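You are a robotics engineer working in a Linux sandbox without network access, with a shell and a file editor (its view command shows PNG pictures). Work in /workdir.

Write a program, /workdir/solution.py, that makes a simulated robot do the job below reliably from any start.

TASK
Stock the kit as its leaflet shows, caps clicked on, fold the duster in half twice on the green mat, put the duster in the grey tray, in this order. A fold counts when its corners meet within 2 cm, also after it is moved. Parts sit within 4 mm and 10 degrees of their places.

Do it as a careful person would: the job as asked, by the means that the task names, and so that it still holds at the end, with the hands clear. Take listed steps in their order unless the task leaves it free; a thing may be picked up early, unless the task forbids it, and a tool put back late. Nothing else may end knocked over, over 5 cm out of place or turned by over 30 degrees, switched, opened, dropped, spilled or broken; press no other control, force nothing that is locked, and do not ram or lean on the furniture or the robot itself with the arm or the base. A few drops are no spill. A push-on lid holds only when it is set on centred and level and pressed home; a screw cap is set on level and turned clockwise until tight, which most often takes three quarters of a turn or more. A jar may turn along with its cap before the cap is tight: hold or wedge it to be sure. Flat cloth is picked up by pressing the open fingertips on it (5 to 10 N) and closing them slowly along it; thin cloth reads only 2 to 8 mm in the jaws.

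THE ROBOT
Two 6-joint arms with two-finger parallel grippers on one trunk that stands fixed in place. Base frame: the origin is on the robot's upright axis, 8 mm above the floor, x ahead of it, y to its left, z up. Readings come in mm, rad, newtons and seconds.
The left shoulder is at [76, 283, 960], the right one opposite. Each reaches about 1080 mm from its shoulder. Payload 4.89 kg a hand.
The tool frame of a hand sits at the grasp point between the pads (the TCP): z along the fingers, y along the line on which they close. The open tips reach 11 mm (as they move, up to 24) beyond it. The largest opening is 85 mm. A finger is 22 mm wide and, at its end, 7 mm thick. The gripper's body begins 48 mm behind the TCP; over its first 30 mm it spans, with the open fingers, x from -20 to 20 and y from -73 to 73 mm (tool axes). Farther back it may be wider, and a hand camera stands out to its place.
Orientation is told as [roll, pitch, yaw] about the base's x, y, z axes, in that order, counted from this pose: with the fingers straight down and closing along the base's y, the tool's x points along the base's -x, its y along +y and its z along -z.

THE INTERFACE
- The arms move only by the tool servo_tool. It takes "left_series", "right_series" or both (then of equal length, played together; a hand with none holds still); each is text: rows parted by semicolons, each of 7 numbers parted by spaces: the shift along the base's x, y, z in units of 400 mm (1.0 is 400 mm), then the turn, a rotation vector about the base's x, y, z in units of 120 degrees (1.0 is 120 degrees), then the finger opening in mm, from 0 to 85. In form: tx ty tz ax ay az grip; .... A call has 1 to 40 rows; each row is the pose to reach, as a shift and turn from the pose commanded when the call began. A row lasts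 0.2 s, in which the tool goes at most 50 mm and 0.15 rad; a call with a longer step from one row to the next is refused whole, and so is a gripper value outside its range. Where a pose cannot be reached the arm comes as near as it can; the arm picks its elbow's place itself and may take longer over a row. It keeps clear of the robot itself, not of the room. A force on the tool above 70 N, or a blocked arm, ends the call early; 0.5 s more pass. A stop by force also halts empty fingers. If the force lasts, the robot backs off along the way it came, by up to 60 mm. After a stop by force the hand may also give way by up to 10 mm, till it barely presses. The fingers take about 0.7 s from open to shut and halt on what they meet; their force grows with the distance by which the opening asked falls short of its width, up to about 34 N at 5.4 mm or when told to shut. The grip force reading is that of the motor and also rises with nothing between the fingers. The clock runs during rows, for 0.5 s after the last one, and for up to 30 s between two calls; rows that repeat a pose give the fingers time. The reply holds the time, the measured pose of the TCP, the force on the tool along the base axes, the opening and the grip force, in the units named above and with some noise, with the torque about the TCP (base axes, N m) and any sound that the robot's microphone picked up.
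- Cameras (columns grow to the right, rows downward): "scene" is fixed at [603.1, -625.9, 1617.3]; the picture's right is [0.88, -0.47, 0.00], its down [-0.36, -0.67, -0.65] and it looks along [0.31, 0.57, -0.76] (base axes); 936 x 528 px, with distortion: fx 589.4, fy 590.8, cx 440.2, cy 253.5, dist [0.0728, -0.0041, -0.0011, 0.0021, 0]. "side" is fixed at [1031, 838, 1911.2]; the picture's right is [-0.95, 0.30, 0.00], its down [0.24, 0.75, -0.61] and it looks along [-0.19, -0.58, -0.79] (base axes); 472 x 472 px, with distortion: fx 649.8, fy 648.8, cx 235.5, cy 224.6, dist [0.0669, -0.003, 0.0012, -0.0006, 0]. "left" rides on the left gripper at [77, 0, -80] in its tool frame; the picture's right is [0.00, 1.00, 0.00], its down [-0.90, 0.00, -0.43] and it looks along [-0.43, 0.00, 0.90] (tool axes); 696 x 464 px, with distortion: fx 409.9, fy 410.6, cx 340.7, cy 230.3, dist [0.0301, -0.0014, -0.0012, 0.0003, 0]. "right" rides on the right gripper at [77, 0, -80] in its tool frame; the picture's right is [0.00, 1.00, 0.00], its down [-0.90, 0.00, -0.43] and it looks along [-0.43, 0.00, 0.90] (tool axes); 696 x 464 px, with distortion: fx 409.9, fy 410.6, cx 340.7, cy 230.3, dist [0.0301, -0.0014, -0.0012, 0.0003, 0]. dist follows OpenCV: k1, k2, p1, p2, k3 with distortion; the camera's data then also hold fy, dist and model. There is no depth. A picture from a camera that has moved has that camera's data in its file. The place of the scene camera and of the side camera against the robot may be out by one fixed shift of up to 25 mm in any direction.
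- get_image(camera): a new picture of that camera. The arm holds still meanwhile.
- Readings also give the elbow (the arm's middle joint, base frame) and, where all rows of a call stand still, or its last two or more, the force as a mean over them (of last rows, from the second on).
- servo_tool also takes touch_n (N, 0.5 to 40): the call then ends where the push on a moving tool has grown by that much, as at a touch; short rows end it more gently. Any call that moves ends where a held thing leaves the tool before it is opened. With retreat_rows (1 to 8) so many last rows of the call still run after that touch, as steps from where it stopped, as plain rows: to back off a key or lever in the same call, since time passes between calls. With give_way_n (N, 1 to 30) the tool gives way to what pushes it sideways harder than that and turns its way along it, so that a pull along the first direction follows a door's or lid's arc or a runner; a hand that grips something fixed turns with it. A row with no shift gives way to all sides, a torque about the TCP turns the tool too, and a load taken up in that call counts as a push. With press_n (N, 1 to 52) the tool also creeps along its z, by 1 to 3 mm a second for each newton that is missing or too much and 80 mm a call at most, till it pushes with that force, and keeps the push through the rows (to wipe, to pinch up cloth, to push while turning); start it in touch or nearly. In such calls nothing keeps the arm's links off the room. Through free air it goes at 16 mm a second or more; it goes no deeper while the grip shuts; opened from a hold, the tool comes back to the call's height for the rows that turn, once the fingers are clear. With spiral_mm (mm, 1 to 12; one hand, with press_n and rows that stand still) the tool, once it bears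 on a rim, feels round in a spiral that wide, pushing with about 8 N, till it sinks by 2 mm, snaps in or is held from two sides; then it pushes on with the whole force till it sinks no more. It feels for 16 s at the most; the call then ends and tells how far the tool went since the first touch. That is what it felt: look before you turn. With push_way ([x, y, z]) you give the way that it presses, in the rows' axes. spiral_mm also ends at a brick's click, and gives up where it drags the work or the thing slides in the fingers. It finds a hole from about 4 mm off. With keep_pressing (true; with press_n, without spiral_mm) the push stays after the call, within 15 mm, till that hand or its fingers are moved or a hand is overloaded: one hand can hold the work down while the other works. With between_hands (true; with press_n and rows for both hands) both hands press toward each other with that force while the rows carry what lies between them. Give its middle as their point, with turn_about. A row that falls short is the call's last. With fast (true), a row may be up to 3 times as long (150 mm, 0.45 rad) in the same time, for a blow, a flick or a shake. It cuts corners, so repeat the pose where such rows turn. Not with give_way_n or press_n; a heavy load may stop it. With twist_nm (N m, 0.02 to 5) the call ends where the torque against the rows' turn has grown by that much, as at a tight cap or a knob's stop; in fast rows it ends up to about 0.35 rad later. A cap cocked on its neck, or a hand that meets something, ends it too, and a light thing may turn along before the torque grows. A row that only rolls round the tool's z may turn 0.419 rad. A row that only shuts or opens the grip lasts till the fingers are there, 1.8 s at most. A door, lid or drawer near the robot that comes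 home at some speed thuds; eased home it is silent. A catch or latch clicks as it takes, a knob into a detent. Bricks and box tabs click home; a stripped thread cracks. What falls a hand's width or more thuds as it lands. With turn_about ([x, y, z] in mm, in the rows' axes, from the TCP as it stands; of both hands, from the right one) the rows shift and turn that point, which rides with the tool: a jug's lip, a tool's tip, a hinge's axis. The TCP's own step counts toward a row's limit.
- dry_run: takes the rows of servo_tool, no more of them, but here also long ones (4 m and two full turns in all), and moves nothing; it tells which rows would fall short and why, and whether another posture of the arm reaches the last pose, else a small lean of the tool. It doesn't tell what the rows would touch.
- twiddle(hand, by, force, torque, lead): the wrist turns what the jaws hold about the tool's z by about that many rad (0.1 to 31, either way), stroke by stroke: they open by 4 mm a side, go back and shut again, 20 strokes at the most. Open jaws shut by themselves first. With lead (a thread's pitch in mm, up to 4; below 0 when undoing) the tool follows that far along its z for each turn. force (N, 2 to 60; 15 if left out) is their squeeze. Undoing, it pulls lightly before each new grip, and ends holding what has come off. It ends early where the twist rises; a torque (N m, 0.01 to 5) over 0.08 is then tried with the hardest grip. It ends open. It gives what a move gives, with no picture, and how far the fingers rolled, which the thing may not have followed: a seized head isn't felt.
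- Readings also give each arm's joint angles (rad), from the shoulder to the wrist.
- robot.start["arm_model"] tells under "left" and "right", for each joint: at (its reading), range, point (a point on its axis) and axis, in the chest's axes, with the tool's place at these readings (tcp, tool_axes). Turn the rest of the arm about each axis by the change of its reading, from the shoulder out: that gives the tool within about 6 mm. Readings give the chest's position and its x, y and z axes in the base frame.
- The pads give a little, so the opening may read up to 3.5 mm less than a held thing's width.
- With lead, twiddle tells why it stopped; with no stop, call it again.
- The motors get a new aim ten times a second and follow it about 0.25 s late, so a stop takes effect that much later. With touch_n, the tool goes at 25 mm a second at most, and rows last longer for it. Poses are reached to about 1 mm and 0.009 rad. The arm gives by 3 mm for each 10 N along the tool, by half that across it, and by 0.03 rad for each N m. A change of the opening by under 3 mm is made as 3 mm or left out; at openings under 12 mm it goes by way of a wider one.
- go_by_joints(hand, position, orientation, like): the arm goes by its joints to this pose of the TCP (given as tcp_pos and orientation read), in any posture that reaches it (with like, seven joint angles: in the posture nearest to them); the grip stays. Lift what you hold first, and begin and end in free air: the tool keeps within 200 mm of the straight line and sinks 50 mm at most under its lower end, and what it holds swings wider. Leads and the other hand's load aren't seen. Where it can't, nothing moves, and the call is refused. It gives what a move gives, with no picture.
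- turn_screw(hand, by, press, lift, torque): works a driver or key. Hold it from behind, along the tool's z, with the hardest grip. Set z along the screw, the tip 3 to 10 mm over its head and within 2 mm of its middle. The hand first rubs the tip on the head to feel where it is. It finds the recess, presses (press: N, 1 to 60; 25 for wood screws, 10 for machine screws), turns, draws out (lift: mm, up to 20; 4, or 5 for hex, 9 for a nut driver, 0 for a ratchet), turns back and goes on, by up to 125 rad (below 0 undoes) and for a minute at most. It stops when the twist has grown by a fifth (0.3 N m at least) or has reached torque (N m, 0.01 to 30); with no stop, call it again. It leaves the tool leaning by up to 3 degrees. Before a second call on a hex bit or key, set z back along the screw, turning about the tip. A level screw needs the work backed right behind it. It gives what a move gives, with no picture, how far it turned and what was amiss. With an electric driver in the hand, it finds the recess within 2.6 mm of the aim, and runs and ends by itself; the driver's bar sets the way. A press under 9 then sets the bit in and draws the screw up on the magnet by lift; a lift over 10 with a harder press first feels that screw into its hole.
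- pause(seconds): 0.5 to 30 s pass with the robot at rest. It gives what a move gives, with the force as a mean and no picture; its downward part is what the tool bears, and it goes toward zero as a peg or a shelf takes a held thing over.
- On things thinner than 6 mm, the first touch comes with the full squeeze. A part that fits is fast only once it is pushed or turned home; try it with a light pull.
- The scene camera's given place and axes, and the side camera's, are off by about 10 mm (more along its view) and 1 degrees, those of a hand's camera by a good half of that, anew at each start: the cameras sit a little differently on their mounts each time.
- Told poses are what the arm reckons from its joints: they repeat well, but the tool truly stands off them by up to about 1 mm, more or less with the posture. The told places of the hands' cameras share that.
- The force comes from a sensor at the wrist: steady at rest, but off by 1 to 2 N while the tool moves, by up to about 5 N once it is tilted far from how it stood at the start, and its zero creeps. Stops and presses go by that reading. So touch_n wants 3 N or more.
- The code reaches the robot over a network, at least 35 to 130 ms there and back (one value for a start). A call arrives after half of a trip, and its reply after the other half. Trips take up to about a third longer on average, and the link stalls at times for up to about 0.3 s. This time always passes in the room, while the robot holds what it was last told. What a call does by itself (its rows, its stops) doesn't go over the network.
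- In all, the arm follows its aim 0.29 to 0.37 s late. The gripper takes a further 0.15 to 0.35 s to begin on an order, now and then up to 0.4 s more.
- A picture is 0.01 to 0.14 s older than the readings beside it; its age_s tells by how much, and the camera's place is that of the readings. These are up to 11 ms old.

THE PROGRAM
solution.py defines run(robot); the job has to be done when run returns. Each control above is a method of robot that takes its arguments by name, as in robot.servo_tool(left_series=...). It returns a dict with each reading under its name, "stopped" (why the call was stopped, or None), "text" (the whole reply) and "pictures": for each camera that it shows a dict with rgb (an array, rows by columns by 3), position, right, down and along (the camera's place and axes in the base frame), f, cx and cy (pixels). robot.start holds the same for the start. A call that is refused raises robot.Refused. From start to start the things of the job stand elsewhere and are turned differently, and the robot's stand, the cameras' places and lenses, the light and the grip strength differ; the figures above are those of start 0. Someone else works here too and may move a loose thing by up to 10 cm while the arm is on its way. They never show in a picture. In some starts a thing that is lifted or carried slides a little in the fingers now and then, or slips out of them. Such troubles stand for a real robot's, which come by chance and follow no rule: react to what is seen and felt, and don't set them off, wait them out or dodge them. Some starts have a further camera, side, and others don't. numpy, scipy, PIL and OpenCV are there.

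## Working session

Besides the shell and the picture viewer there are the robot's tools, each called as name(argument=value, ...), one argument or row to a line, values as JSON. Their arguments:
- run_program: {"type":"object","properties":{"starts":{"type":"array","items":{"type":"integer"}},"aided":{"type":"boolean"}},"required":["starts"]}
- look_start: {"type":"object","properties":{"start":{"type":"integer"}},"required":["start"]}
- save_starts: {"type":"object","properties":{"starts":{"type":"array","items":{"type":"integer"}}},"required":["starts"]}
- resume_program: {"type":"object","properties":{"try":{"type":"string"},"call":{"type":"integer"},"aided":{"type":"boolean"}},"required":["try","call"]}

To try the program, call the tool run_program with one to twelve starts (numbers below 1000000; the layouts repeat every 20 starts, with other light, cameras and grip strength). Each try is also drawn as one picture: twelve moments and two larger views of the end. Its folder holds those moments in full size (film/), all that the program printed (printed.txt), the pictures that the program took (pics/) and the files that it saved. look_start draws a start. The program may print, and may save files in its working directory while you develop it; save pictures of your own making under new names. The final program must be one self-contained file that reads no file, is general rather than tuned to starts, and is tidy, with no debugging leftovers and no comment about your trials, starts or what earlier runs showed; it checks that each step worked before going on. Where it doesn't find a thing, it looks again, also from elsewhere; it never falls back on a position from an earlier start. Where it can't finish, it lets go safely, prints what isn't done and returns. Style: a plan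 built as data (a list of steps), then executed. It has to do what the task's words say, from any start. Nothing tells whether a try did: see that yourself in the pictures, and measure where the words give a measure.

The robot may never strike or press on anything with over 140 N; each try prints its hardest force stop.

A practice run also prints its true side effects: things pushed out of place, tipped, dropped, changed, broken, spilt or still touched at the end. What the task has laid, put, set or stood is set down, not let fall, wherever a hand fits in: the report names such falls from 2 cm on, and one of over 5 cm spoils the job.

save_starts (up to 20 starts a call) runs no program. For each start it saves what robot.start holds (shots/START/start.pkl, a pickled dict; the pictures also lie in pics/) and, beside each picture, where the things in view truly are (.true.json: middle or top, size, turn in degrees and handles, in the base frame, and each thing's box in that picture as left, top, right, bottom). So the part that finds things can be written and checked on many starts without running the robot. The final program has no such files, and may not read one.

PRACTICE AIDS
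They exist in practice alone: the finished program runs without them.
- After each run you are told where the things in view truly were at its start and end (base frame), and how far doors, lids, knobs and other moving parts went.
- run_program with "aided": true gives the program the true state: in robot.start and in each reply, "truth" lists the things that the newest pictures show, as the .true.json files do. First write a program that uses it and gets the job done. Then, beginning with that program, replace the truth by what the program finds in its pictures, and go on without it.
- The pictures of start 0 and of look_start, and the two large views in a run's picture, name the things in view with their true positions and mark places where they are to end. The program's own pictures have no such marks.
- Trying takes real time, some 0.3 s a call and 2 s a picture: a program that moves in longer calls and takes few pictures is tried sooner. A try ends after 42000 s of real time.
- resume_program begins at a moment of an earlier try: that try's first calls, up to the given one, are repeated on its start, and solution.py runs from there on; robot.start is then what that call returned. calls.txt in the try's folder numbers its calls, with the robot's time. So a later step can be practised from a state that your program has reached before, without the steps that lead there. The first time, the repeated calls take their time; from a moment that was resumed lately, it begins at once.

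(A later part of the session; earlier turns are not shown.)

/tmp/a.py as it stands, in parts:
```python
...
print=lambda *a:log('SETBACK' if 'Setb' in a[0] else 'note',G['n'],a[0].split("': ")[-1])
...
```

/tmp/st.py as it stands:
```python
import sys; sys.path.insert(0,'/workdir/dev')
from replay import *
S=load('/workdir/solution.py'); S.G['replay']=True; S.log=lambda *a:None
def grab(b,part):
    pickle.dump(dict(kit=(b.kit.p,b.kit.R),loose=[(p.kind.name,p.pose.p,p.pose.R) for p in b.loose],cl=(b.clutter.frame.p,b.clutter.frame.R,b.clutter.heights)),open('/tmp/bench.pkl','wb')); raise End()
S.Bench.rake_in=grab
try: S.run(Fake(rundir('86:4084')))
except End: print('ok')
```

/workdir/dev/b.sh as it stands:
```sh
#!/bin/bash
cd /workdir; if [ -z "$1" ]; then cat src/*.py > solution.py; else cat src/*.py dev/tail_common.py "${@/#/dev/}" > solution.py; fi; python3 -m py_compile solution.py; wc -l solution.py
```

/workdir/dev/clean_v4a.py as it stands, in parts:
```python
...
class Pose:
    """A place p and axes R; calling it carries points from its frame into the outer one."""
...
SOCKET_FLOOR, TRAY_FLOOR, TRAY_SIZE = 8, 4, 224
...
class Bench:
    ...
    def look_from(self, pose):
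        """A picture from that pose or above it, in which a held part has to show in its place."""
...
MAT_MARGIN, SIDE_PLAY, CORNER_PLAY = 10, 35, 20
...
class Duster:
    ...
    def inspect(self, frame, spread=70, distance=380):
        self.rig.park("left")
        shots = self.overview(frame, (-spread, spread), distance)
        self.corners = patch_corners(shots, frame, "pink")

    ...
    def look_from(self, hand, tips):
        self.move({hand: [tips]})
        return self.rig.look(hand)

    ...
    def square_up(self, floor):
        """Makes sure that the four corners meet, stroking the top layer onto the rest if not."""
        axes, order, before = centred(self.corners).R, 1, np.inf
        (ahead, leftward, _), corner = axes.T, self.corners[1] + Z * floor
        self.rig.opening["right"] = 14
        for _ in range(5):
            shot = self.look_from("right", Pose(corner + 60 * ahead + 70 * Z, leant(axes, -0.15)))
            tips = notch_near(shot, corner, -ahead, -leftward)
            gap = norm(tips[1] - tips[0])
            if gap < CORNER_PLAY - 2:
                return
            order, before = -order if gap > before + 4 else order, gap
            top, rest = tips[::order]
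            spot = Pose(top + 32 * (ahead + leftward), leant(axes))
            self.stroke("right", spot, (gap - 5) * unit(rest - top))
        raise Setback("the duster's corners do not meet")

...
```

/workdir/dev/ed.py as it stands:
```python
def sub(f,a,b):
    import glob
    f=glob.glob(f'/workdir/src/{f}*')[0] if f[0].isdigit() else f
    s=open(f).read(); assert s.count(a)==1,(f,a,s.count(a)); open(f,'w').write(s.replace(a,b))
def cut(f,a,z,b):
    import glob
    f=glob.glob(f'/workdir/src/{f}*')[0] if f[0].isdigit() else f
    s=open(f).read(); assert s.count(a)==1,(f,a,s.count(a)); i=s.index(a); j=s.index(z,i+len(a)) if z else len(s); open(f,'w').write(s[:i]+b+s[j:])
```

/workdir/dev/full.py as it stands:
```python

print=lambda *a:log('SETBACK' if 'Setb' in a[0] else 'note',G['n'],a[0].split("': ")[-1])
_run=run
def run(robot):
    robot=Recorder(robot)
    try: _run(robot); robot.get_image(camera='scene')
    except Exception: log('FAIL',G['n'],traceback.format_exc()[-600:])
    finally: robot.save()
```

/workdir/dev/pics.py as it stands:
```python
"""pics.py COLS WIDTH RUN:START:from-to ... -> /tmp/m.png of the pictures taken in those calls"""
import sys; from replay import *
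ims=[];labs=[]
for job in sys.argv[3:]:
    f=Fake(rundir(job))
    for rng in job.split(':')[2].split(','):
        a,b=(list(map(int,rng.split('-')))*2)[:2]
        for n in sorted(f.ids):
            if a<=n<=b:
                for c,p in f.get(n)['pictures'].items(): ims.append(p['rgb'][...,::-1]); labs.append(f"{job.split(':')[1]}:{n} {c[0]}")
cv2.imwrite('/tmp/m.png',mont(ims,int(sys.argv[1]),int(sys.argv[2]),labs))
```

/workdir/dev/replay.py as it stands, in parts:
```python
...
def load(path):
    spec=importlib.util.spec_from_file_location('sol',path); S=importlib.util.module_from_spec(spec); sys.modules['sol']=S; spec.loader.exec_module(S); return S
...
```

View /tmp/m.png

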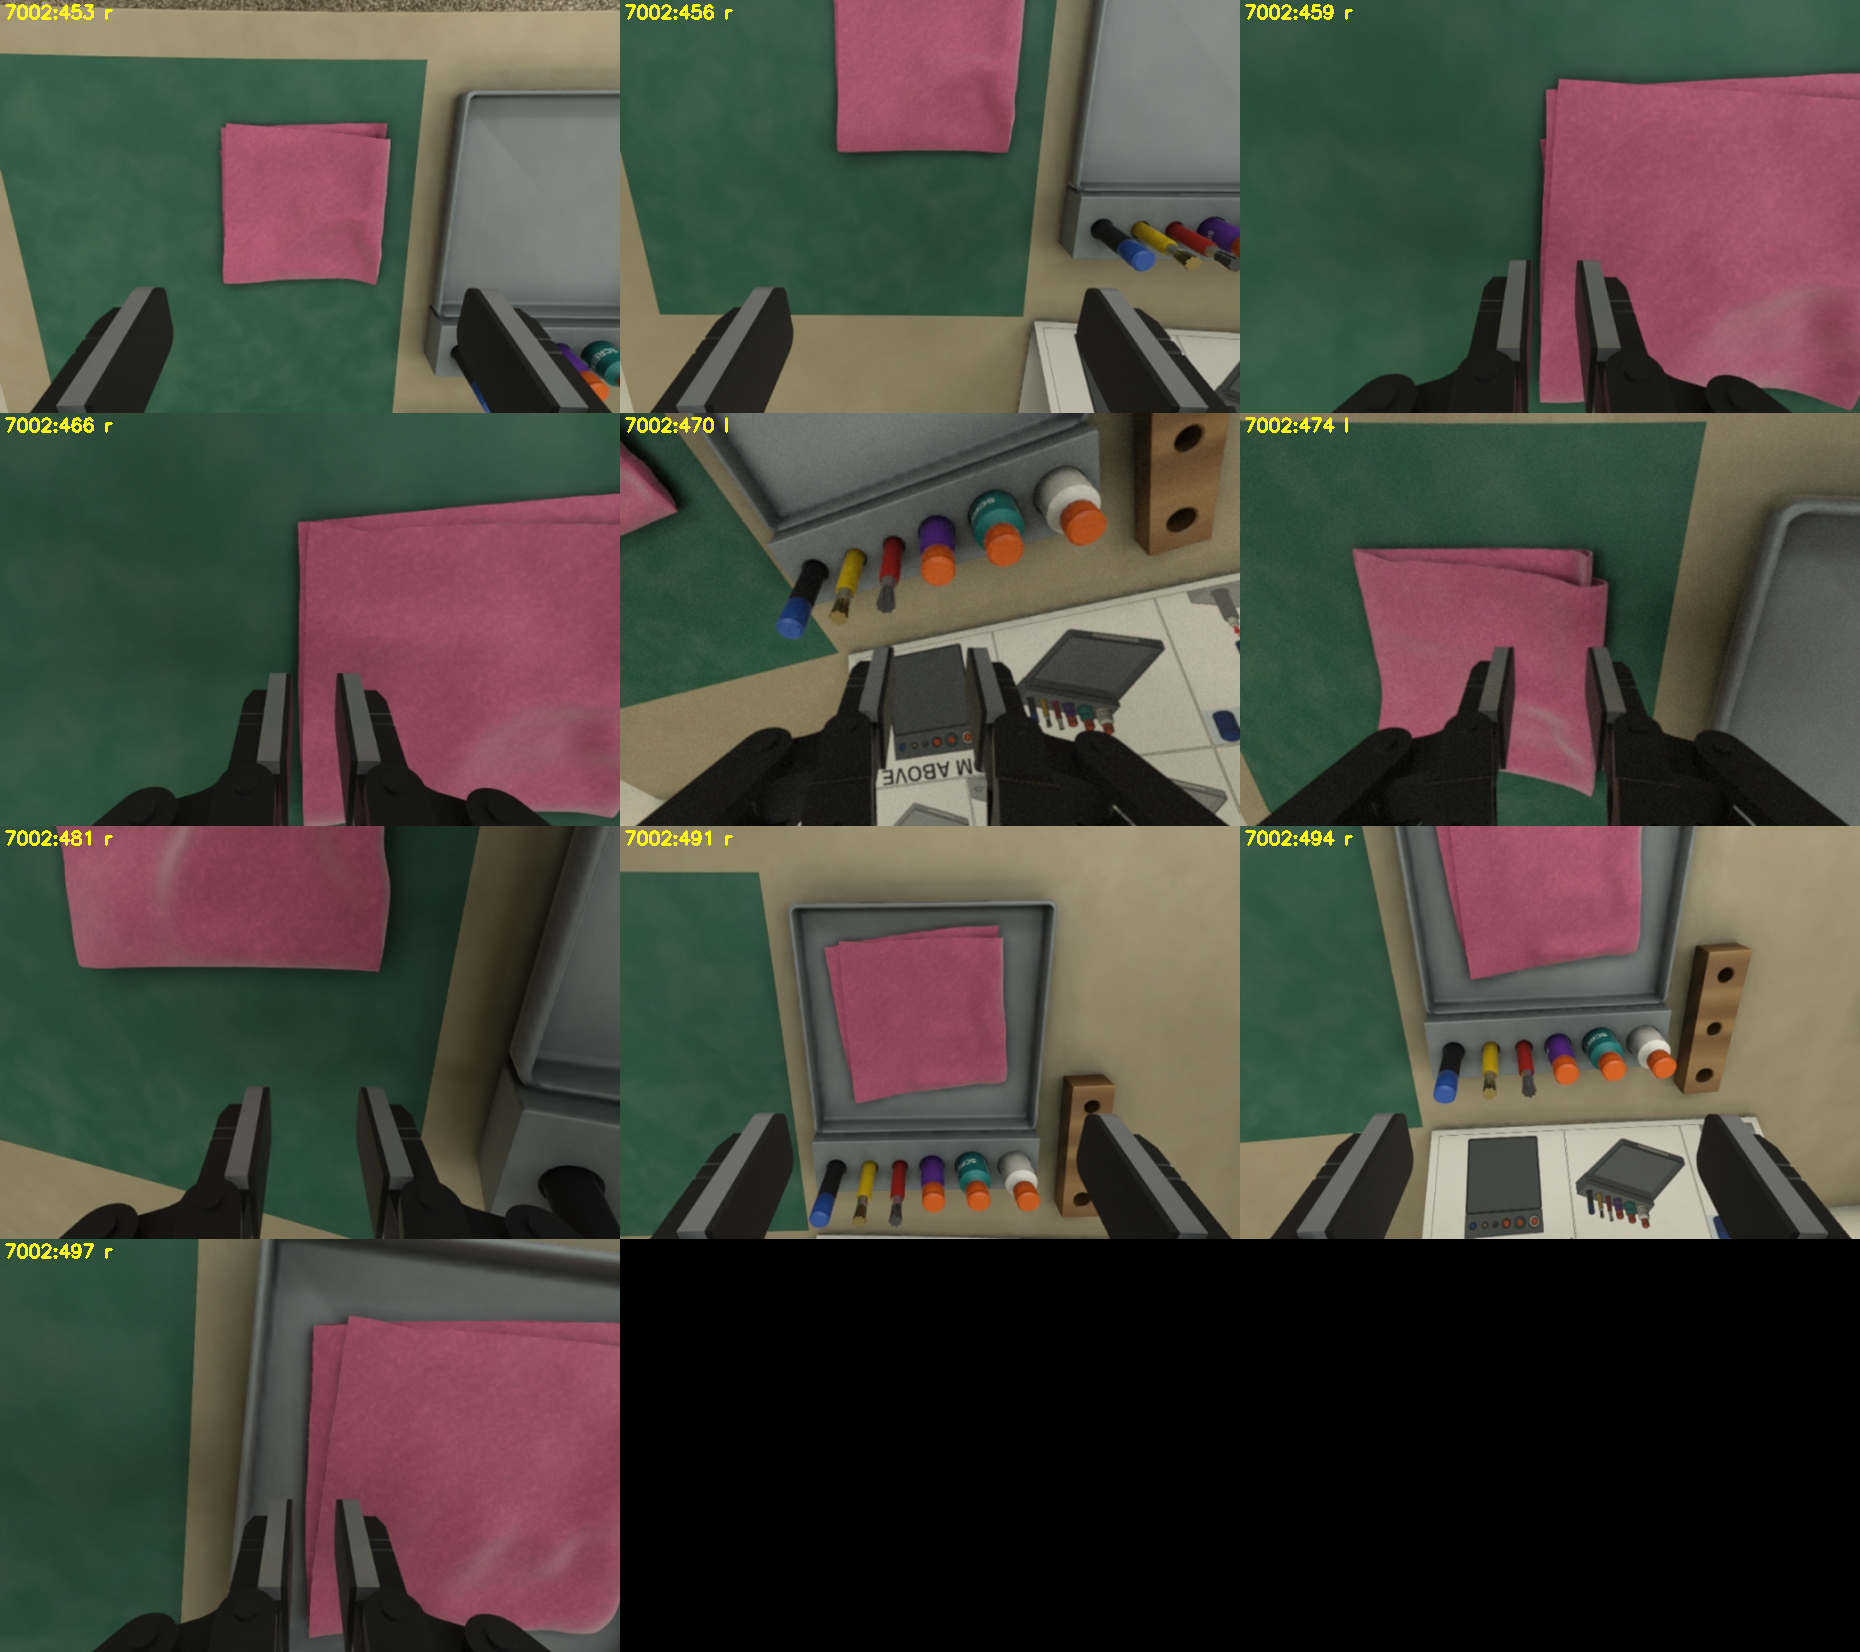

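```bash
cd /workdir/dev; ls -t | head -60 | tr '\n' ' '; echo; cat c1.py; grep -l square_up *.py; cat tail_common.py | head -70
```

```text
clean_v4a.py bst.py do.py bs2.py se.py u5.py sv.py u4.py ov.py u3.py u2.py drs.sh dr.py u1.py bstate.py hv.py hs.py cp.py clean_v3.py rk.py tl.py variants.py mm.py clean_v2.py x.py st.py gap.py ev5.py c_common.py gat.py ten.py ev3.py ev2.py ev1.py tb.py b1.py clean_v1.py t2.py t1.py undef.py t35.py t34.py var.py c1.py t33.py t32.py t31.py t30.py c.sh t29.py c7.py t28.py t27.py cs.py t26.py state.py tail_common.py full.py t25.py t24.py 
LEAFLET=[]; TRIES=1
clean_v1.py
clean_v2.py
clean_v3.py
clean_v4a.py

import sys,pickle,time,traceback,functools
np.set_printoptions(precision=2,suppress=True,linewidth=200)
G={'T':[],'n':0,'rec':[]}
def log(*a):
    line=' '.join(str(x) for x in a)
    if G.get('replay'): sys.stdout.write(line+'\n'); return
    with open('log.txt','a') as f: f.write(line+'\n')
def tfind(tr,name): return [t for t in tr if t['name']==name]
TN={'white bottle':'contact cleaner bottle','teal bottle':'screen cleaner bottle','swab tube':'swab tube','red brush':'soft brush','yellow brush':'brass brush','pen':'contact pen','bottle cap':'bottle cap','pen cap':'pen cap'}
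def terr(part):
    c=part.pose(Z*part.kind.length/2); L=tfind(G['T'],TN[part.kind.name])
    if not L: return 'no truth'
    t=min(L,key=lambda t:norm(t['centre']-c)); return f"{(c-t['centre']).round(1)} tilt {t['tilt']}/{np.degrees(np.arccos(np.clip(part.pose.axis[2],-1,1))):.0f}"+(f" yaw {t['yaw']}/{np.degrees(bearing(part.pose.axis)):.0f}" if t['tilt']>5 else '')
def brief(r,h='left'):
    extra=[l[:70] for l in r['text'].split('\n') if not l.startswith(('left','right','chest','time_s'))]
    return f"t={r['time_s']} p={r[h+'_tcp_pos']} F={r[h+'_ft_force']} w={r[h+'_gripper_width']} gf={r[h+'_gripper_force']} {extra or ''}"
class Recorder:
    def __init__(s,robot):
        s.robot=robot; s.start=robot.start; s.Refused=robot.Refused; s.note('start',{},robot.start)
    def note(s,name,kw,r):
        if r.get('truth'): G['T']=r['truth']
        G['rec'].append((name,kw,{**r,'pictures':{c:{k:v for k,v in p.items() if k!='rgb'} for c,p in r.get('pictures',{}).items()}}))
        for l in r.get('text','').split('\n') if name!='start' else []:
            if l.startswith('heard') or (l.startswith('stopped') and 'as much as was asked' not in l) or 'went since' in l: log('     !',G['n'],l[:110])
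    def __getattr__(s,name):
        def call(**kw):
            G['n']+=1; r=getattr(s.robot,name)(**kw); s.note(name,kw,r); return r
        return call
    def save(s):
        if not G.get('replay'): pickle.dump(G['rec'],open('rec.pkl','wb'))
def after(owner,name):
    def deco(f):
        old=owner[name] if isinstance(owner,dict) else getattr(owner,name)
        @functools.wraps(old)
        def new(*a,**k):
            r=old(*a,**k); f(r,*a,**k); return r
        owner.__setitem__(name,new) if isinstance(owner,dict) else setattr(owner,name,new)
    return deco
def heldnow(b): return Part(b.held.kind,b.rig.pose('left')@b.held.pose)
def traytruth(kit):
    L=tfind(G['T'],'grey tray'); return (kit.p+4*Z-L[0]['top'],round(np.degrees(bearing(kit.R[:,0]))-L[0]['yaw']-90,1).item()) if L else ''
@after(globals(),'calibrate')
def _(r,rig,hand,kit): log('cal',hand,r.p,rig.trim[hand],rig.gain[hand],*traytruth(r))
@after(Bench,'survey')
def _(r,b,*a): log('survey',G['n'],len(b.loose),'; '.join(f'{p.kind.name} {terr(p)}' for p in b.loose if 'no' in terr(p) or max(abs(float(v)) for v in terr(p)[1:].split(']')[0].split())>2.5) if G['T'] else [p.kind.name for p in b.loose])
@after(Bench,'take')
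def _(r,b,part,g): log(' take',G['n'],part.kind.name,'price',round(g.price,1),'lean',*(round(norm(attitude('left',p)[:2]),2) for p in (g.take,g.leave)),terr(heldnow(b)),b.rig.width('left'),b.rig.reply['left_gripper_force'])
@after(Bench,'track_kit')
def _(r,b,shot,sh,i=None): log('  track',G['n'],i,r,*traytruth(b.kit),terr(b.seat(b.stacks[i][-1],i)) if i is not None and b.stacks[i] else '','held '+terr(heldnow(b)) if b.held else '')
@after(Bench,'check_hold')
def _(r,b,*a): log('  HOLD',G['n'],terr(heldnow(b)))
@after(Bench,'lower')
def _(r,b,axes,foot,*a): log('  lower',G['n'],round(b.height_over(foot),1),terr(heldnow(b)))
@after(globals(),'bore_shade')
def _(r,shot,cap): log('  bore',G['n'],round(float(r),2),terr(cap))
```

```bash
cd /workdir/dev; cat state.py; echo ----; cat st.py | cut -c1-300; echo ----; cat cs.py; echo ---; cat x.py; echo ---; cat replay.py; cat bs2.py bst.py | cut -c1-200
```

```text
"""state.py RUN:START:CALL ... -> dev/st.py with rig/duster state at those calls"""
import sys; from replay import *
out={}
for job in sys.argv[1:]:
    d=rundir(job); n=int(job.split(':')[2]); S=load(d+'/solution.py'); S.G['replay']=True; S.log=lambda *a:None
    box={}
    S.after(S.Duster,'__init__')(lambda r,dd,rig,kit,*a: box.update(d=dd,kit=kit))
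    f=Fake(d,n)
    try: S.run(f)
    except End: pass
    D=box['d']; r=D.rig; L=lambda a:np.round(a,5).tolist(); P=lambda p:(L(p.p),L(S.Rotation.from_matrix(p.R).as_rotvec()))
    out[job]=dict(key=L(r.reply['right_tcp_pos']),mat=P(D.mat),kit=P(getattr(box['kit'],'kit',box['kit'])),full=bool(getattr(box['kit'],'stacks',[0])[0]),grips={h:P(v) for h,v in D.grips.items()},corners=L(D.corners),size=L(D.size),trim={h:L(v) for h,v in r.trim.items()},gain={h:L(v) for h,v in r.gain.items()},mount={h:P(v) for h,v in r.mount.items()},opening={h:float(v) for h,v in r.opening.items()})
open('/workdir/dev/st.py','w').write('STATES='+repr(out)+'''
def run(robot):
    robot=Recorder(robot)
    try: rig,d,kit=resume(robot); test(rig,d,kit)
    except Exception: log('FAIL',G['n'],traceback.format_exc()[-400:]); [robot.get_image(camera=c) for c in ('left','right','scene')]
    finally: robot.save()
def resume(robot):
    s=min(STATES.values(),key=lambda s:norm(np.subtract(s['key'],robot.start['right_tcp_pos']))); P=lambda a:Pose(np.array(a[0]),turn(a[1]))
    rig=Rig.__new__(Rig); rig.robot=robot; rig.reply=robot.start; rig.clicked=False; rig.opening=s['opening']
    rig.trim={h:np.array(v) for h,v in s['trim'].items()}; rig.gain={h:np.array(v) for h,v in s['gain'].items()}; rig.mount={h:P(v) for h,v in s['mount'].items()}
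    b=Bench(rig); b.kit=P(s['kit']); b.clutter=Relief(b.kit)
    for kind,i in LEAFLET*s['full']: b.stacks[i].append(kind)
    d=Duster(rig,b); d.grips={h:P(v) for h,v in s['grips'].items()}; d.mat=P(s['mat']); d.corners=np.array(s['corners']); d.size=s['size']; d.mat_size=412
    return rig,d,P(s['kit'])
''')
----
STATES={'075:2005:341': {'key': [460.2, -549.8, 1060.5], 'mat': ([690.24496, 61.46342, 743.01877], [0.0, 0.0, 0.2325]), 'kit': ([542.89467, 395.30232, 743.01877], [0.0, 0.0, 0.24528]), 'full': True, 'grips': {'left': ([0.0, 158.61635, 0.0], [-2.22333, -2.21955, -0.0]), 'right': ([-0.0, -158.61635, -
def run(robot):
    robot=Recorder(robot)
    try: rig,d,kit=resume(robot); test(rig,d,kit)
    except Exception: log('FAIL',G['n'],traceback.format_exc()[-400:]); [robot.get_image(camera=c) for c in ('left','right','scene')]
    finally: robot.save()
def resume(robot):
    s=min(STATES.values(),key=lambda s:norm(np.subtract(s['key'],robot.start['right_tcp_pos']))); P=lambda a:Pose(np.array(a[0]),turn(a[1]))
    rig=Rig.__new__(Rig); rig.robot=robot; rig.reply=robot.start; rig.clicked=False; rig.opening=s['opening']
    rig.trim={h:np.array(v) for h,v in s['trim'].items()}; rig.gain={h:np.array(v) for h,v in s['gain'].items()}; rig.mount={h:P(v) for h,v in s['mount'].items()}
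    b=Bench(rig); b.kit=P(s['kit']); b.clutter=Relief(b.kit)
    for kind,i in LEAFLET*s['full']: b.stacks[i].append(kind)
    d=Duster(rig,b); d.grips={h:P(v) for h,v in s['grips'].items()}; d.mat=P(s['mat']); d.corners=np.array(s['corners']); d.size=s['size']; d.mat_size=412
    return rig,d,P(s['kit'])
----
"""cs.py RUN: compact cloth summary"""
import sys,glob,re,numpy as np
for run in sys.argv[1:]:
  for d in sorted(glob.glob(f'/workdir/runs/{run}_*'),key=lambda d:int(d.split('start')[1])):
    out=[d.split('/')[-1].replace('_start',':')]
    for l in open(d+'/log.txt'):
        w=l.split()
        if not w: continue
        if w[0]=='pinch': out.append(w[3])
        elif w[0]=='wad': out.append(f'({w[3]})')
        elif w[0]=='insp' and 'own' in l:
            C=np.array(eval(w[3])); top=w[w.index('top')+1]; al=int(w[w.index('all')+1])
            out.append(f'#{w[1]}[x{C[2,0]},{C[3,0]} d{C[1,0]-C[2,0]},{C[0,0]-C[3,0]} t{top}]' if al>250 else f"#{w[1]}[={al}= x{','.join(map(str,C[1:,0]-C[0,0]))} y{','.join(map(str,C[1:,1]-C[0,1]))} t{top}]")
        elif w[0]=='note': out.append(' '.join(w[1:])[:60].replace('The job is done.','OK'))
        elif w[0] in('FAIL','SETBACK'): out.append(' '.join(w[:2]) if w[0]=='FAIL' else l[:70].strip())
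        elif 'Setback:' in l or 'Error' in l or 'Refused' in l: out.append(l[:90].strip())
    print(*out)
---
def test(rig,d,kit): d.fold_again()
---
"""replay.py RUN [calls to dump fits at...]: replays a recorded run through solution.py (or the run's own with OWN=1)."""
import sys,os,pickle,glob,cv2,numpy as np,importlib.util
sys.path.insert(0,'/workdir/dev')
from mont import mont
def load(path):
    spec=importlib.util.spec_from_file_location('sol',path); S=importlib.util.module_from_spec(spec); sys.modules['sol']=S; spec.loader.exec_module(S); return S
class End(BaseException): pass
class Fake:
    class Refused(Exception): pass
    def __init__(s,d,last=10**9):
        s.d=d; s.rec=pickle.load(open(d+'/rec.pkl','rb')); s.n=0; s.ids=dict(zip([n for n,r in enumerate(s.rec) if r[2]['pictures']],sorted({int(os.path.basename(f).split('_')[0]) for f in glob.glob(d+'/pics/*.png')}))); s.start=s.get(0); s.last=last
    def get(s,n):
        r=dict(s.rec[n][2]); r['pictures']={c:{**p,'rgb':cv2.imread(f'{s.d}/pics/{s.ids[n]:03d}_{c}.png')[...,::-1].copy()} for c,p in r['pictures'].items()}; return r
    def __getattr__(s,name):
        def call(**kw):
            s.n+=1
            if s.n>=len(s.rec) or s.n>s.last or s.rec[s.n][0]!=name: raise End(s.n)
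            return s.get(s.n)
        return call
def overlay(S,model,images,n0,n1,scale=3):
    out={}
    for (rgb,mask),a,b in zip(images,model(n0),model(n1)):
        if id(rgb) not in out: out[id(rgb)]=[cv2.resize((np.clip(rgb,0,1)**.7*255).astype(np.uint8)[...,::-1],None,fx=scale,fy=scale,interpolation=cv2.INTER_CUBIC),[]]
        im,pts=out[id(rgb)]
        m=cv2.resize(np.nan_to_num(mask),None,fx=scale,fy=scale)>.5; near=np.zeros(m.shape,np.uint8); h=cv2.convexHull((b*scale+1).astype(np.int32)); cv2.fillConvexPoly(near,h,1); cv2.polylines(near,[h],True,1,30)
        im[(cv2.morphologyEx(m.astype(np.uint8),cv2.MORPH_GRADIENT,np.ones((2,2)))>0)&(near>0)]=(255,255,0)
        cv2.polylines(im,[h],True,(0,255,0),1)
        for p in S.match_outline(rgb,mask,b,2)[2]: cv2.circle(im,tuple((p*scale+1).round().astype(int)),2,(0,0,255),-1)
        pts.append(b*scale)
    res=[]
    for im,pts in out.values():
        p=np.clip(np.vstack(pts),0,im.shape[1::-1]); c=(p.min(0)+p.max(0))/2; r=max(np.ptp(p,axis=0).max()/2+40,120)
        res.append(cv2.getRectSubPix(im,(int(2*r),int(2*r)),tuple(map(float,c))))
    return res
def rundir(a): return glob.glob(f'/workdir/runs/{a.split(":")[0].zfill(3)}_start{a.split(":")[1]}')[0]
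if __name__=='__main__':
    ims=[]
    for job in sys.argv[1:]:
        d=rundir(job); at=[int(x) for x in job.split(':')[2].split(',')] if job.count(':')>1 else []
        ids=sorted(Fake(d).ids); at=[max(i for i in ids if i<=a) for a in at]
        S=load(d+'/solution.py' if os.environ.get('OWN') else '/workdir/solution.py'); S.G['replay']=True
        if not os.environ.get('V'): 
            S.log=lambda *a: print(*a) if (not at or S.G['n'] in at) else None
        old=S.fit_outlines
        def new(model,images,spread,*a,old=old,S=S,at=at,**k):
            r=old(model,images,spread,*a,**k)
            if S.G['n'] in at: ims.extend(overlay(S,model,images,np.zeros(len(spread)),r[0])); print(S.G['n'],r)
            return r
        S.fit_outlines=new
        try: S.run(Fake(d,max(at) if at else 10**9))
        except End as e: print('end',e)
    if ims: cv2.imwrite('/tmp/m.png',mont(ims,min(len(ims),3),600))
"""bs2.py RUN_START_CALL:STEP ... -> dev/bst.py; resumes there with that plan step"""
import sys,pickle,base64
B=[]
for j in sys.argv[1:]:
    n,k=j.split(':'); key,blob=pickle.load(open(f'/tmp/bs/{n}.pkl','rb')); B.append((key,[int(x) for x in k.split(',')],base64.b64encode(blob)))
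open('/workdir/dev/bst.py','w').write('BLOBS='+repr(B)+'''
import io,zlib,base64
class U(pickle.Unpickler):
    def persistent_load(s,i): return globals()[i[1]] if i[0]=='c' else next(k for k in STOCK if k.name==i[1])
print=lambda *a:log('SETBACK' if 'Setb' in a[0] else 'note',G['n'],a[0].split("': ")[-1])
def run(robot):
    robot=Recorder(robot)
    try:
        _,steps,blob=min(BLOBS,key=lambda s:norm(np.subtract(s[0],robot.start['left_tcp_pos'])))
        B,R=U(io.BytesIO(zlib.decompress(base64.b64decode(blob)))).load()
        rig=Rig.__new__(Rig); rig.robot=robot; rig.reply=robot.start; vars(rig).update(R)
        plan=build_plan(rig); b=plan[0].worker; vars(b).update(B); b.survey()
        for k in steps: log('RESULT',plan[k].aim,execute(plan[k],(Setback,robot.Refused)),G['n'])
    except Exception: log('FAIL',G['n'],traceback.format_exc()[-600:])
    finally: robot.save()
TRIES=2
''')
BLOBS=[([715.9, 353.8, 1040.9], [7], b'eJzt3Qt8HHXd7/FCi1xVfLzgow8aIWrQiBFyNOcYTqJP1EgrhhAwaippm8BWQsiErVRtNEIpBYtWAS1StSBqhSLlEQSR2nNmzv1+vzzn+jznfr/fz3M889/dyczO/mfmP/f/zn7ev9dLSXezl8l8v7uZy2b9zDVj0
import io,zlib,base64
class U(pickle.Unpickler):
    def persistent_load(s,i): return globals()[i[1]] if i[0]=='c' else next(k for k in STOCK if k.name==i[1])
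print=lambda *a:log('SETBACK' if 'Setb' in a[0] else 'note',G['n'],a[0].split("': ")[-1])
def run(robot):
    robot=Recorder(robot)
    try:
        _,steps,blob=min(BLOBS,key=lambda s:norm(np.subtract(s[0],robot.start['left_tcp_pos'])))
        B,R=U(io.BytesIO(zlib.decompress(base64.b64decode(blob)))).load()
        rig=Rig.__new__(Rig); rig.robot=robot; rig.reply=robot.start; vars(rig).update(R)
        plan=build_plan(rig); b=plan[0].worker; vars(b).update(B); b.survey()
        for k in steps: log('RESULT',plan[k].aim,execute(plan[k],(Setback,robot.Refused)),G['n'])
    except Exception: log('FAIL',G['n'],traceback.format_exc()[-600:])
    finally: robot.save()
TRIES=2
```

```bash
cd /workdir/dev; cat > u6.py <<'EOF'
from ed import *
sub('70','''        for _ in range(5):
            shot = self.look_from("right", Pose(corner + 60''','''        for play in np.linspace(0.55, 0.9, 6) * CORNER_PLAY:
            shot = self.look_from("right", Pose(corner + 60''')
sub('70','if gap < CORNER_PLAY - 2:','if gap < play:')
EOF
python3 u6.py; time python3 state.py 104:7002:494; cat > x.py <<'EOF'
def test(rig,d,kit): d.square_up(TRAY_FLOOR); d.inspect(kit)
EOF
./b.sh c_common.py st.py x.py
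```

```text
1897 solution.py
real	0m40.890s
user	0m42.341s
sys	0m0.482s
```

resume_program(
  try="104_start7002",
  call=494,
  aided=true,
)

```text
start 7002: the simulator could not run this start; take another
```

```bash
cd /workdir/dev; cat ../runs/105_*/log.txt; grep -n -B12 -A25 "SETBACK" ../runs/104_start7002/log.txt | cut -c1-200
```

```text
20-     ! 129 the left tool went since the first touch: [1.4, -5.1, 0.6]
21-  track 135 0 [1.   0.52 0.59 0.54 0.6  0.1 ] [ 0.38  1.99 -0.42] -0.6 [ 1.4 -1.3 -1.4] tilt 0/0 
22-     ! 139 heard: snap
23-  track 143 0 [1.   0.56 0.55 0.54 0.59 0.51] [ 0.3   1.89 -0.42] -0.3 [ 0.9 -0.6 -0.4] tilt 0/0 
24-  bore 149 1.06 [ 0.1 -0.3 -0.4] tilt 0/180
25- take 155 bottle cap price 1.7 lean 0.17 0.17 [ 0.5 -0.2  0.1] tilt 1/0 21.2 31.8
26-  track 158 1 [0.35 0.84 0.79 0.6  0.2  0.  ] [-0.77  0.63 -0.42] -0.3 [ 0.4 -1.6 -0.4] tilt 0/0 held [ 0.2 -1.6 -0.2] tilt 0/1
27-  lower 161 1.4 [ 0.6 -1.3 -0. ] tilt 1/0
28-  track 166 1 [0.42 1.   0.56 0.91 0.72 0.  ] [ 0.03  0.66 -0.42] -0.4 [ 1.3 -2.  -1.4] tilt 0/0 
29-     ! 170 heard: snap
30-  track 174 1 [0.6  1.   0.57 0.61 0.68 0.56] [-0.51  0.86 -0.42] -0.0 [ 0.5 -0.7 -0.4] tilt 0/0 
31-  bore 180 1.07 [ 0.5 -0.1 -0.4] tilt 0/180
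32:SETBACK 188 the bottle cap is not in the jaws
33-  track 193 None [0.5  1.   0.79 0.97 0.8  0.71] [-0.05  0.56 -0.42] -0.0  
34-survey 211 5 
35-  bore 217 1.07 [ 0.7 -0.1 -0.4] tilt 0/180
36- take 226 bottle cap price 2.3 lean 0.26 0.26 [ 1.1 -0.4 -0.5] tilt 0/0 22.0 35.7
37-  track 229 2 [0.34 1.   0.73 0.76 0.78 0.  ] [-0.18  0.14 -0.42] -0.0 [-0.1 -1.4 -0.4] tilt 0/0 held [ 0.4 -1.4 -0.6] tilt 0/0
38-  lower 235 10.0 [ 0.2 -0.9 -0.4] tilt 0/0
39-  track 241 2 [0.23 0.3  0.95 0.75 0.84 0.91] [ 0.58 -0.66 -0.42] -0.1 [ 0.6 -2.3 -1.4] tilt 0/0 
40-     ! 246 heard: snap
41-  track 250 2 [0.33 0.45 1.   0.96 0.95 0.84] [ 0.49  0.79 -0.42] -0.1 [ 0.5 -0.9 -0.4] tilt 0/0 
42- take 259 red brush price 9.8 lean 0.35 0.35 [-0.7 -0.7 -0.6] tilt 1/0 14.0 35.5
43-  track 262 3 [0.   0.99 0.66 0.76 0.69 0.13] [ 0.31  0.06 -0.42] -0.1  held [-0.2 -0.3 -0.4] tilt 0/0
44-  lower 265 -0.0 [ 0.3 -0.6 -0.4] tilt 0/0
45-  track 270 3 [0.   0.33 1.   0.52 1.   0.99] [ 0.36 -0.   -0.42] -0.2 [-0.1 -0.8 -0.4] tilt 0/0 
46- take 279 yellow brush price 15.3 lean 0.7 0.7 [ 0.6 -0.1 -0. ] tilt 0/0 14.0 28.9
47-  track 282 4 [0.93 0.4  0.   1.   0.56 0.53] [ 0.55 -0.24 -0.42] 0.3  held [-0.2  0.1 -0.5] tilt 1/1
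48-  lower 288 -0.0 [-0.5 -0.2 -0.4] tilt 0/0
49-  track 293 4 [0.96 0.61 1.   0.63 0.58 0.61] [ 0.16 -0.12 -0.42] 0.3 [-0.   0.4 -0.4] tilt 0/0 
50- take 299 pen price 11.5 lean 0.44 0.44 [-0.7 -0.8 -0.1] tilt 1/0 18.0 29.4
51-  track 302 5 [0.53 0.38 0.78 0.59 0.   0.78] [ 0.24 -0.5  -0.42] 0.3  held [-0.5 -1.   0. ] tilt 0/1
52-  lower 308 30.5 [-0.1 -0.1  0.1] tilt 0/0
53-  track 314 5 [0.88 0.68 1.   0.53 0.42 0.62] [ 0.48  0.09 -0.42] 0.2 [-0.2 -0.6 -0.4] tilt 0/0 
54-  bore 320 1.0 [ 3. -1. -1.] tilt 90/90 yaw -172.0/7
55- take 329 pen cap price 16.3 lean 0.05 0.0 [ 1.2  0.2 -1.3] tilt 90/88 yaw -82.0/-173 17.3 29.8
56-  lower 332 -1.1 [ 1.3 -0.1 -1.5] tilt 92/90 yaw -97.0/180
57-  bore 340 0.87 [ 3.4 -0.2 -2. ] tilt 90/90 yaw -90.0/-0cat: '../runs/105_*/log.txt': No such file or directory
```

```bash
cd /workdir/dev; ls ../runs | tail -3; df -h /workdir /tmp | cat; free -m; python3 - <<'EOF'
import pickle
R=pickle.load(open('../runs/104_start7002/rec.pkl','rb'))
for n in list(range(180,191))+list(range(220,227)):
    name,kw,r=R[n]; print(n,name,{k:(v if not isinstance(v,str) else v.split(';')[-1]) for k,v in kw.items()},r['time_s'],r['left_tcp_pos'],r['left_gripper_width'],r['left_gripper_force'],r['left_ft_force'],r['stopped'])
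EOF
```

```text
104_start7010
104_start7011
105_start7002
Filesystem      Size  Used Avail Use% Mounted on
/dev/vda        252G   15G   67G  19% /
/dev/vda        252G   15G   67G  19% /
               total        used        free      shared  buff/cache   available
Mem:            3984         375        3619          13         226        3609
Swap:              0           0           0Traceback (most recent call last):
  File "<stdin>", line 4, in <module>
KeyError: 'time_s'
```

resume_program(
  try="104_start7002",
  call=494,
  aided=true,
)

```text
start 7002: the program ran to its end; ended at 878 s after 24 calls; force stops 0; side effects: none; picture: runs/106_start7002/film.png
truly, at the start (base frame, mm): contact cleaner bottle middle [907.0, 378.0, 768.0], turned -166.0 degrees; screen cleaner bottle middle [1021.0, 310.0, 768.0], turned 39.0 degrees; swab tube middle [981.0, 368.0, 768.0], turned 114.0 degrees; soft brush middle [880.0, 225.0, 786.0], turned -92.0 degrees; brass brush middle [940.0, 222.0, 786.0], turned -92.0 degrees; contact pen middle [1000.0, 220.0, 783.0], turned -92.0 degrees; bottle cap middle [765.0, 303.0, 737.0], turned -81.0 degrees; bottle cap middle [845.0, 315.0, 737.0], turned -167.0 degrees; bottle cap middle [710.0, 404.0, 737.0], turned 50.0 degrees; pen cap middle [691.0, 210.0, 737.0], turned -172.0 degrees; duster middle [822.0, -283.0, 730.0], its own corners [[641.0, -136.0, 730.0], [666.0, -463.0, 729.0], [1000.0, -424.0, 729.0], [974.0, -124.0, 729.0]], 96% lying open; green mat top [822.0, -308.0, 728.0], turned -94.0 degrees; grey tray top [780.0, 55.0, 732.0], turned -94.0 degrees; small microphone middle [717.0, 475.0, 743.0], turned -97.0 degrees; spare battery pack middle [710.0, 596.0, 771.0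], turned -94.0 degrees; spare battery pack middle [762.0, 593.0, 771.0], turned -94.0 degrees
truly, at the end (base frame, mm): contact cleaner bottle middle [936.0, 140.0, 776.0], turned 161.0 degrees; screen cleaner bottle middle [932.0, 94.0, 776.0], turned -40.0 degrees; swab tube middle [930.0, 52.0, 776.0], turned 36.0 degrees; soft brush middle [928.0, 17.0, 788.0], turned -152.0 degrees; brass brush middle [926.0, -15.0, 788.0], turned -50.0 degrees; contact pen middle [923.0, -51.0, 785.0], turned -72.0 degrees; bottle cap middle [936.0, 140.0, 813.0], turned -59.0 degrees; bottle cap middle [932.0, 94.0, 813.0], turned 134.0 degrees; bottle cap middle [930.0, 52.0, 813.0], turned -24.0 degrees; pen cap middle [923.0, -51.0, 826.0], turned -177.0 degrees; duster middle [774.0, 47.0, 736.0], its own corners [[703.0, -35.0, 733.0], [699.0, -38.0, 737.0], [702.0, -46.0, 734.0], [696.0, -32.0, 734.0]], 26% lying open; green mat top [822.0, -308.0, 728.0], turned -94.0 degrees; grey tray top [780.0, 55.0, 732.0], turned -94.0 degrees; cleaning kit middle [812.0, 53.0, 748.0], turned -94.0 degrees; brush holder middle [940.0, 222.0, 742.0], turned -92.0 degrees; spare battery pack middle [710.0, 596.0, 771.0], turned -94.0 degrees
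```

```bash
cd /workdir/dev; cat ../runs/106_*/log.txt; rm -f /tmp/m.png; python3 pics.py 3 620 106:7002:1-20;  python3 - <<'EOF'
import pickle
R=pickle.load(open('../runs/104_start7002/rec.pkl','rb'))
for n in list(range(180,191))+list(range(220,227)):
    name,kw,r=R[n]
    if name=='servo_tool': print(n,{k:(v if not isinstance(v,str) else v.split(';')[-1]) for k,v in kw.items()},r['time_s'],r['left_tcp_pos'],r['left_gripper_width'],r['left_gripper_force'],r['left_ft_force'],r['stopped'])
EOF
```

```text
note N [-5,17] =20= [[-11,17],[-6,0],[-7,5]]
note N [-5,15] =16= [[-7,4],[-2,-10],[-7,4]]
note N [0,0] =15= [[-4,-3],[-2,-11],[-7,3]]
insp 24 own [[-133,266,5],[-137,262,9],[-133,255,6],[-140,268,6]] f1 8 9 all 15 top 26 open 0.26 sides [169,165,166,167] err [[-1,-1],[2,-2],[1,1],[2,3]]
181 {'left_series': '-0.125650 -0.013380 -0.078490 0.010070 -0.123940 0.114503 34.000000'} 288.4 [688.4, 398.4, 827.5] 33.8 0.1 [0.8, 0.5, 0.4] None
184 {'left_series': '0.046692 0.011293 -0.180351 -0.000922 -0.000097 0.000440 34.000000', 'touch_n': 6} 293.4 [706.7, 402.5, 755.5] 33.8 0.1 [0.4, 0.9, 1.4] None
185 {'left_series': '0.001192 0.001293 -0.000351 0.000000 0.000000 0.000000 34.000000'} 294.4 [707.4, 403.8, 755.4] 33.8 0.1 [0.1, 0.5, 0.9] None
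186 {'left_series': '-0.000558 -0.001957 -0.000101 0.000000 0.000000 0.000000 34.000000'} 295.3 [707.7, 402.8, 755.5] 33.8 0.1 [0.7, 0.5, 1.0] None
187 {'left_series': '-0.001308 0.000543 -0.000351 0.000000 0.000000 0.000000 34.000000'} 296.3 [706.6, 402.5, 755.4] 33.8 0.1 [0.5, 0.4, 1.0] None
188 {'left_series': '0.000000 0.000000 0.000000 0.000000 0.000000 0.000000 15.000000'} 297.6 [706.6, 402.5, 755.4] 14.8 0.0 [0.5, 0.2, 0.6] None
189 {'left_series': '0.000000 0.000000 0.000000 0.000000 0.000000 0.000000 26.000000'} 298.8 [706.6, 402.5, 755.4] 25.9 0.0 [0.5, 0.3, 0.7] None
190 {'left_series': '-0.034720 -0.007936 0.132807 0.000000 0.000000 0.000000 26.000000'} 300.1 [692.5, 399.8, 808.0] 25.9 0.0 [0.8, 0.7, 0.4] None
221 {'left_series': '0.047424 0.005593 -0.180601 -0.000828 -0.000951 -0.000380 34.000000', 'touch_n': 6} 341.4 [646.3, 360.1, 755.1] 33.5 0.1 [0.4, 0.7, 1.2] None
222 {'left_series': '0.000924 -0.000907 0.000649 0.000000 0.000000 0.000000 34.000000'} 342.3 [646.3, 360.1, 755.2] 33.5 0.1 [0.3, 0.6, 1.3] None
223 {'left_series': '0.000924 -0.000907 0.000399 0.000000 0.000000 0.000000 34.000000'} 343.3 [647.3, 359.2, 756.4] 33.5 0.1 [0.7, 0.2, 1.1] None
224 {'left_series': '-0.001576 0.001343 -0.002601 0.000000 0.000000 0.000000 34.000000'} 344.2 [646.7, 360.5, 755.5] 33.5 0.2 [0.7, 0.6, 1.0] None
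225 {'left_series': '0.000000 0.000000 0.000000 0.000000 0.000000 0.000000 15.000000'} 345.6 [646.7, 360.5, 755.5] 22.0 35.5 [0.5, 0.6, 1.1] None
226 {'left_series': '0.000000 0.000000 0.062500 0.000000 0.000000 0.000000 15.000000'} 346.9 [646.5, 360.2, 779.4] 22.0 35.7 [1.0, 0.7, 0.5] None
```

View /tmp/m.png

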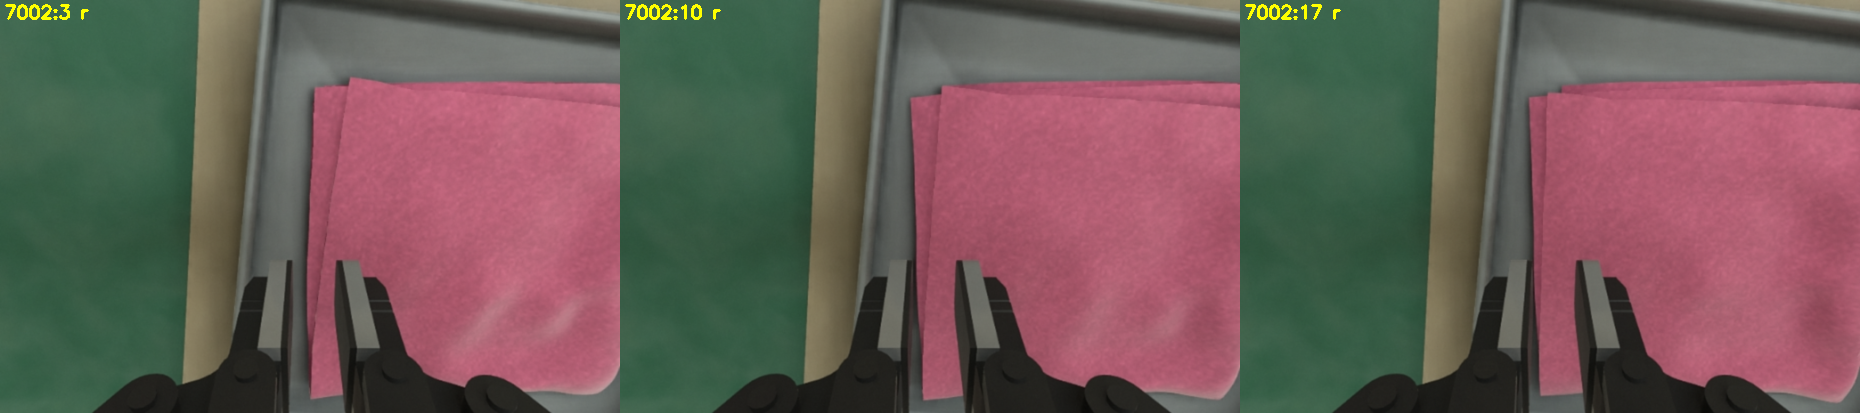

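```bash
cd /workdir/dev; ./b.sh c_common.py full.py
```

```text
1890 solution.py
```

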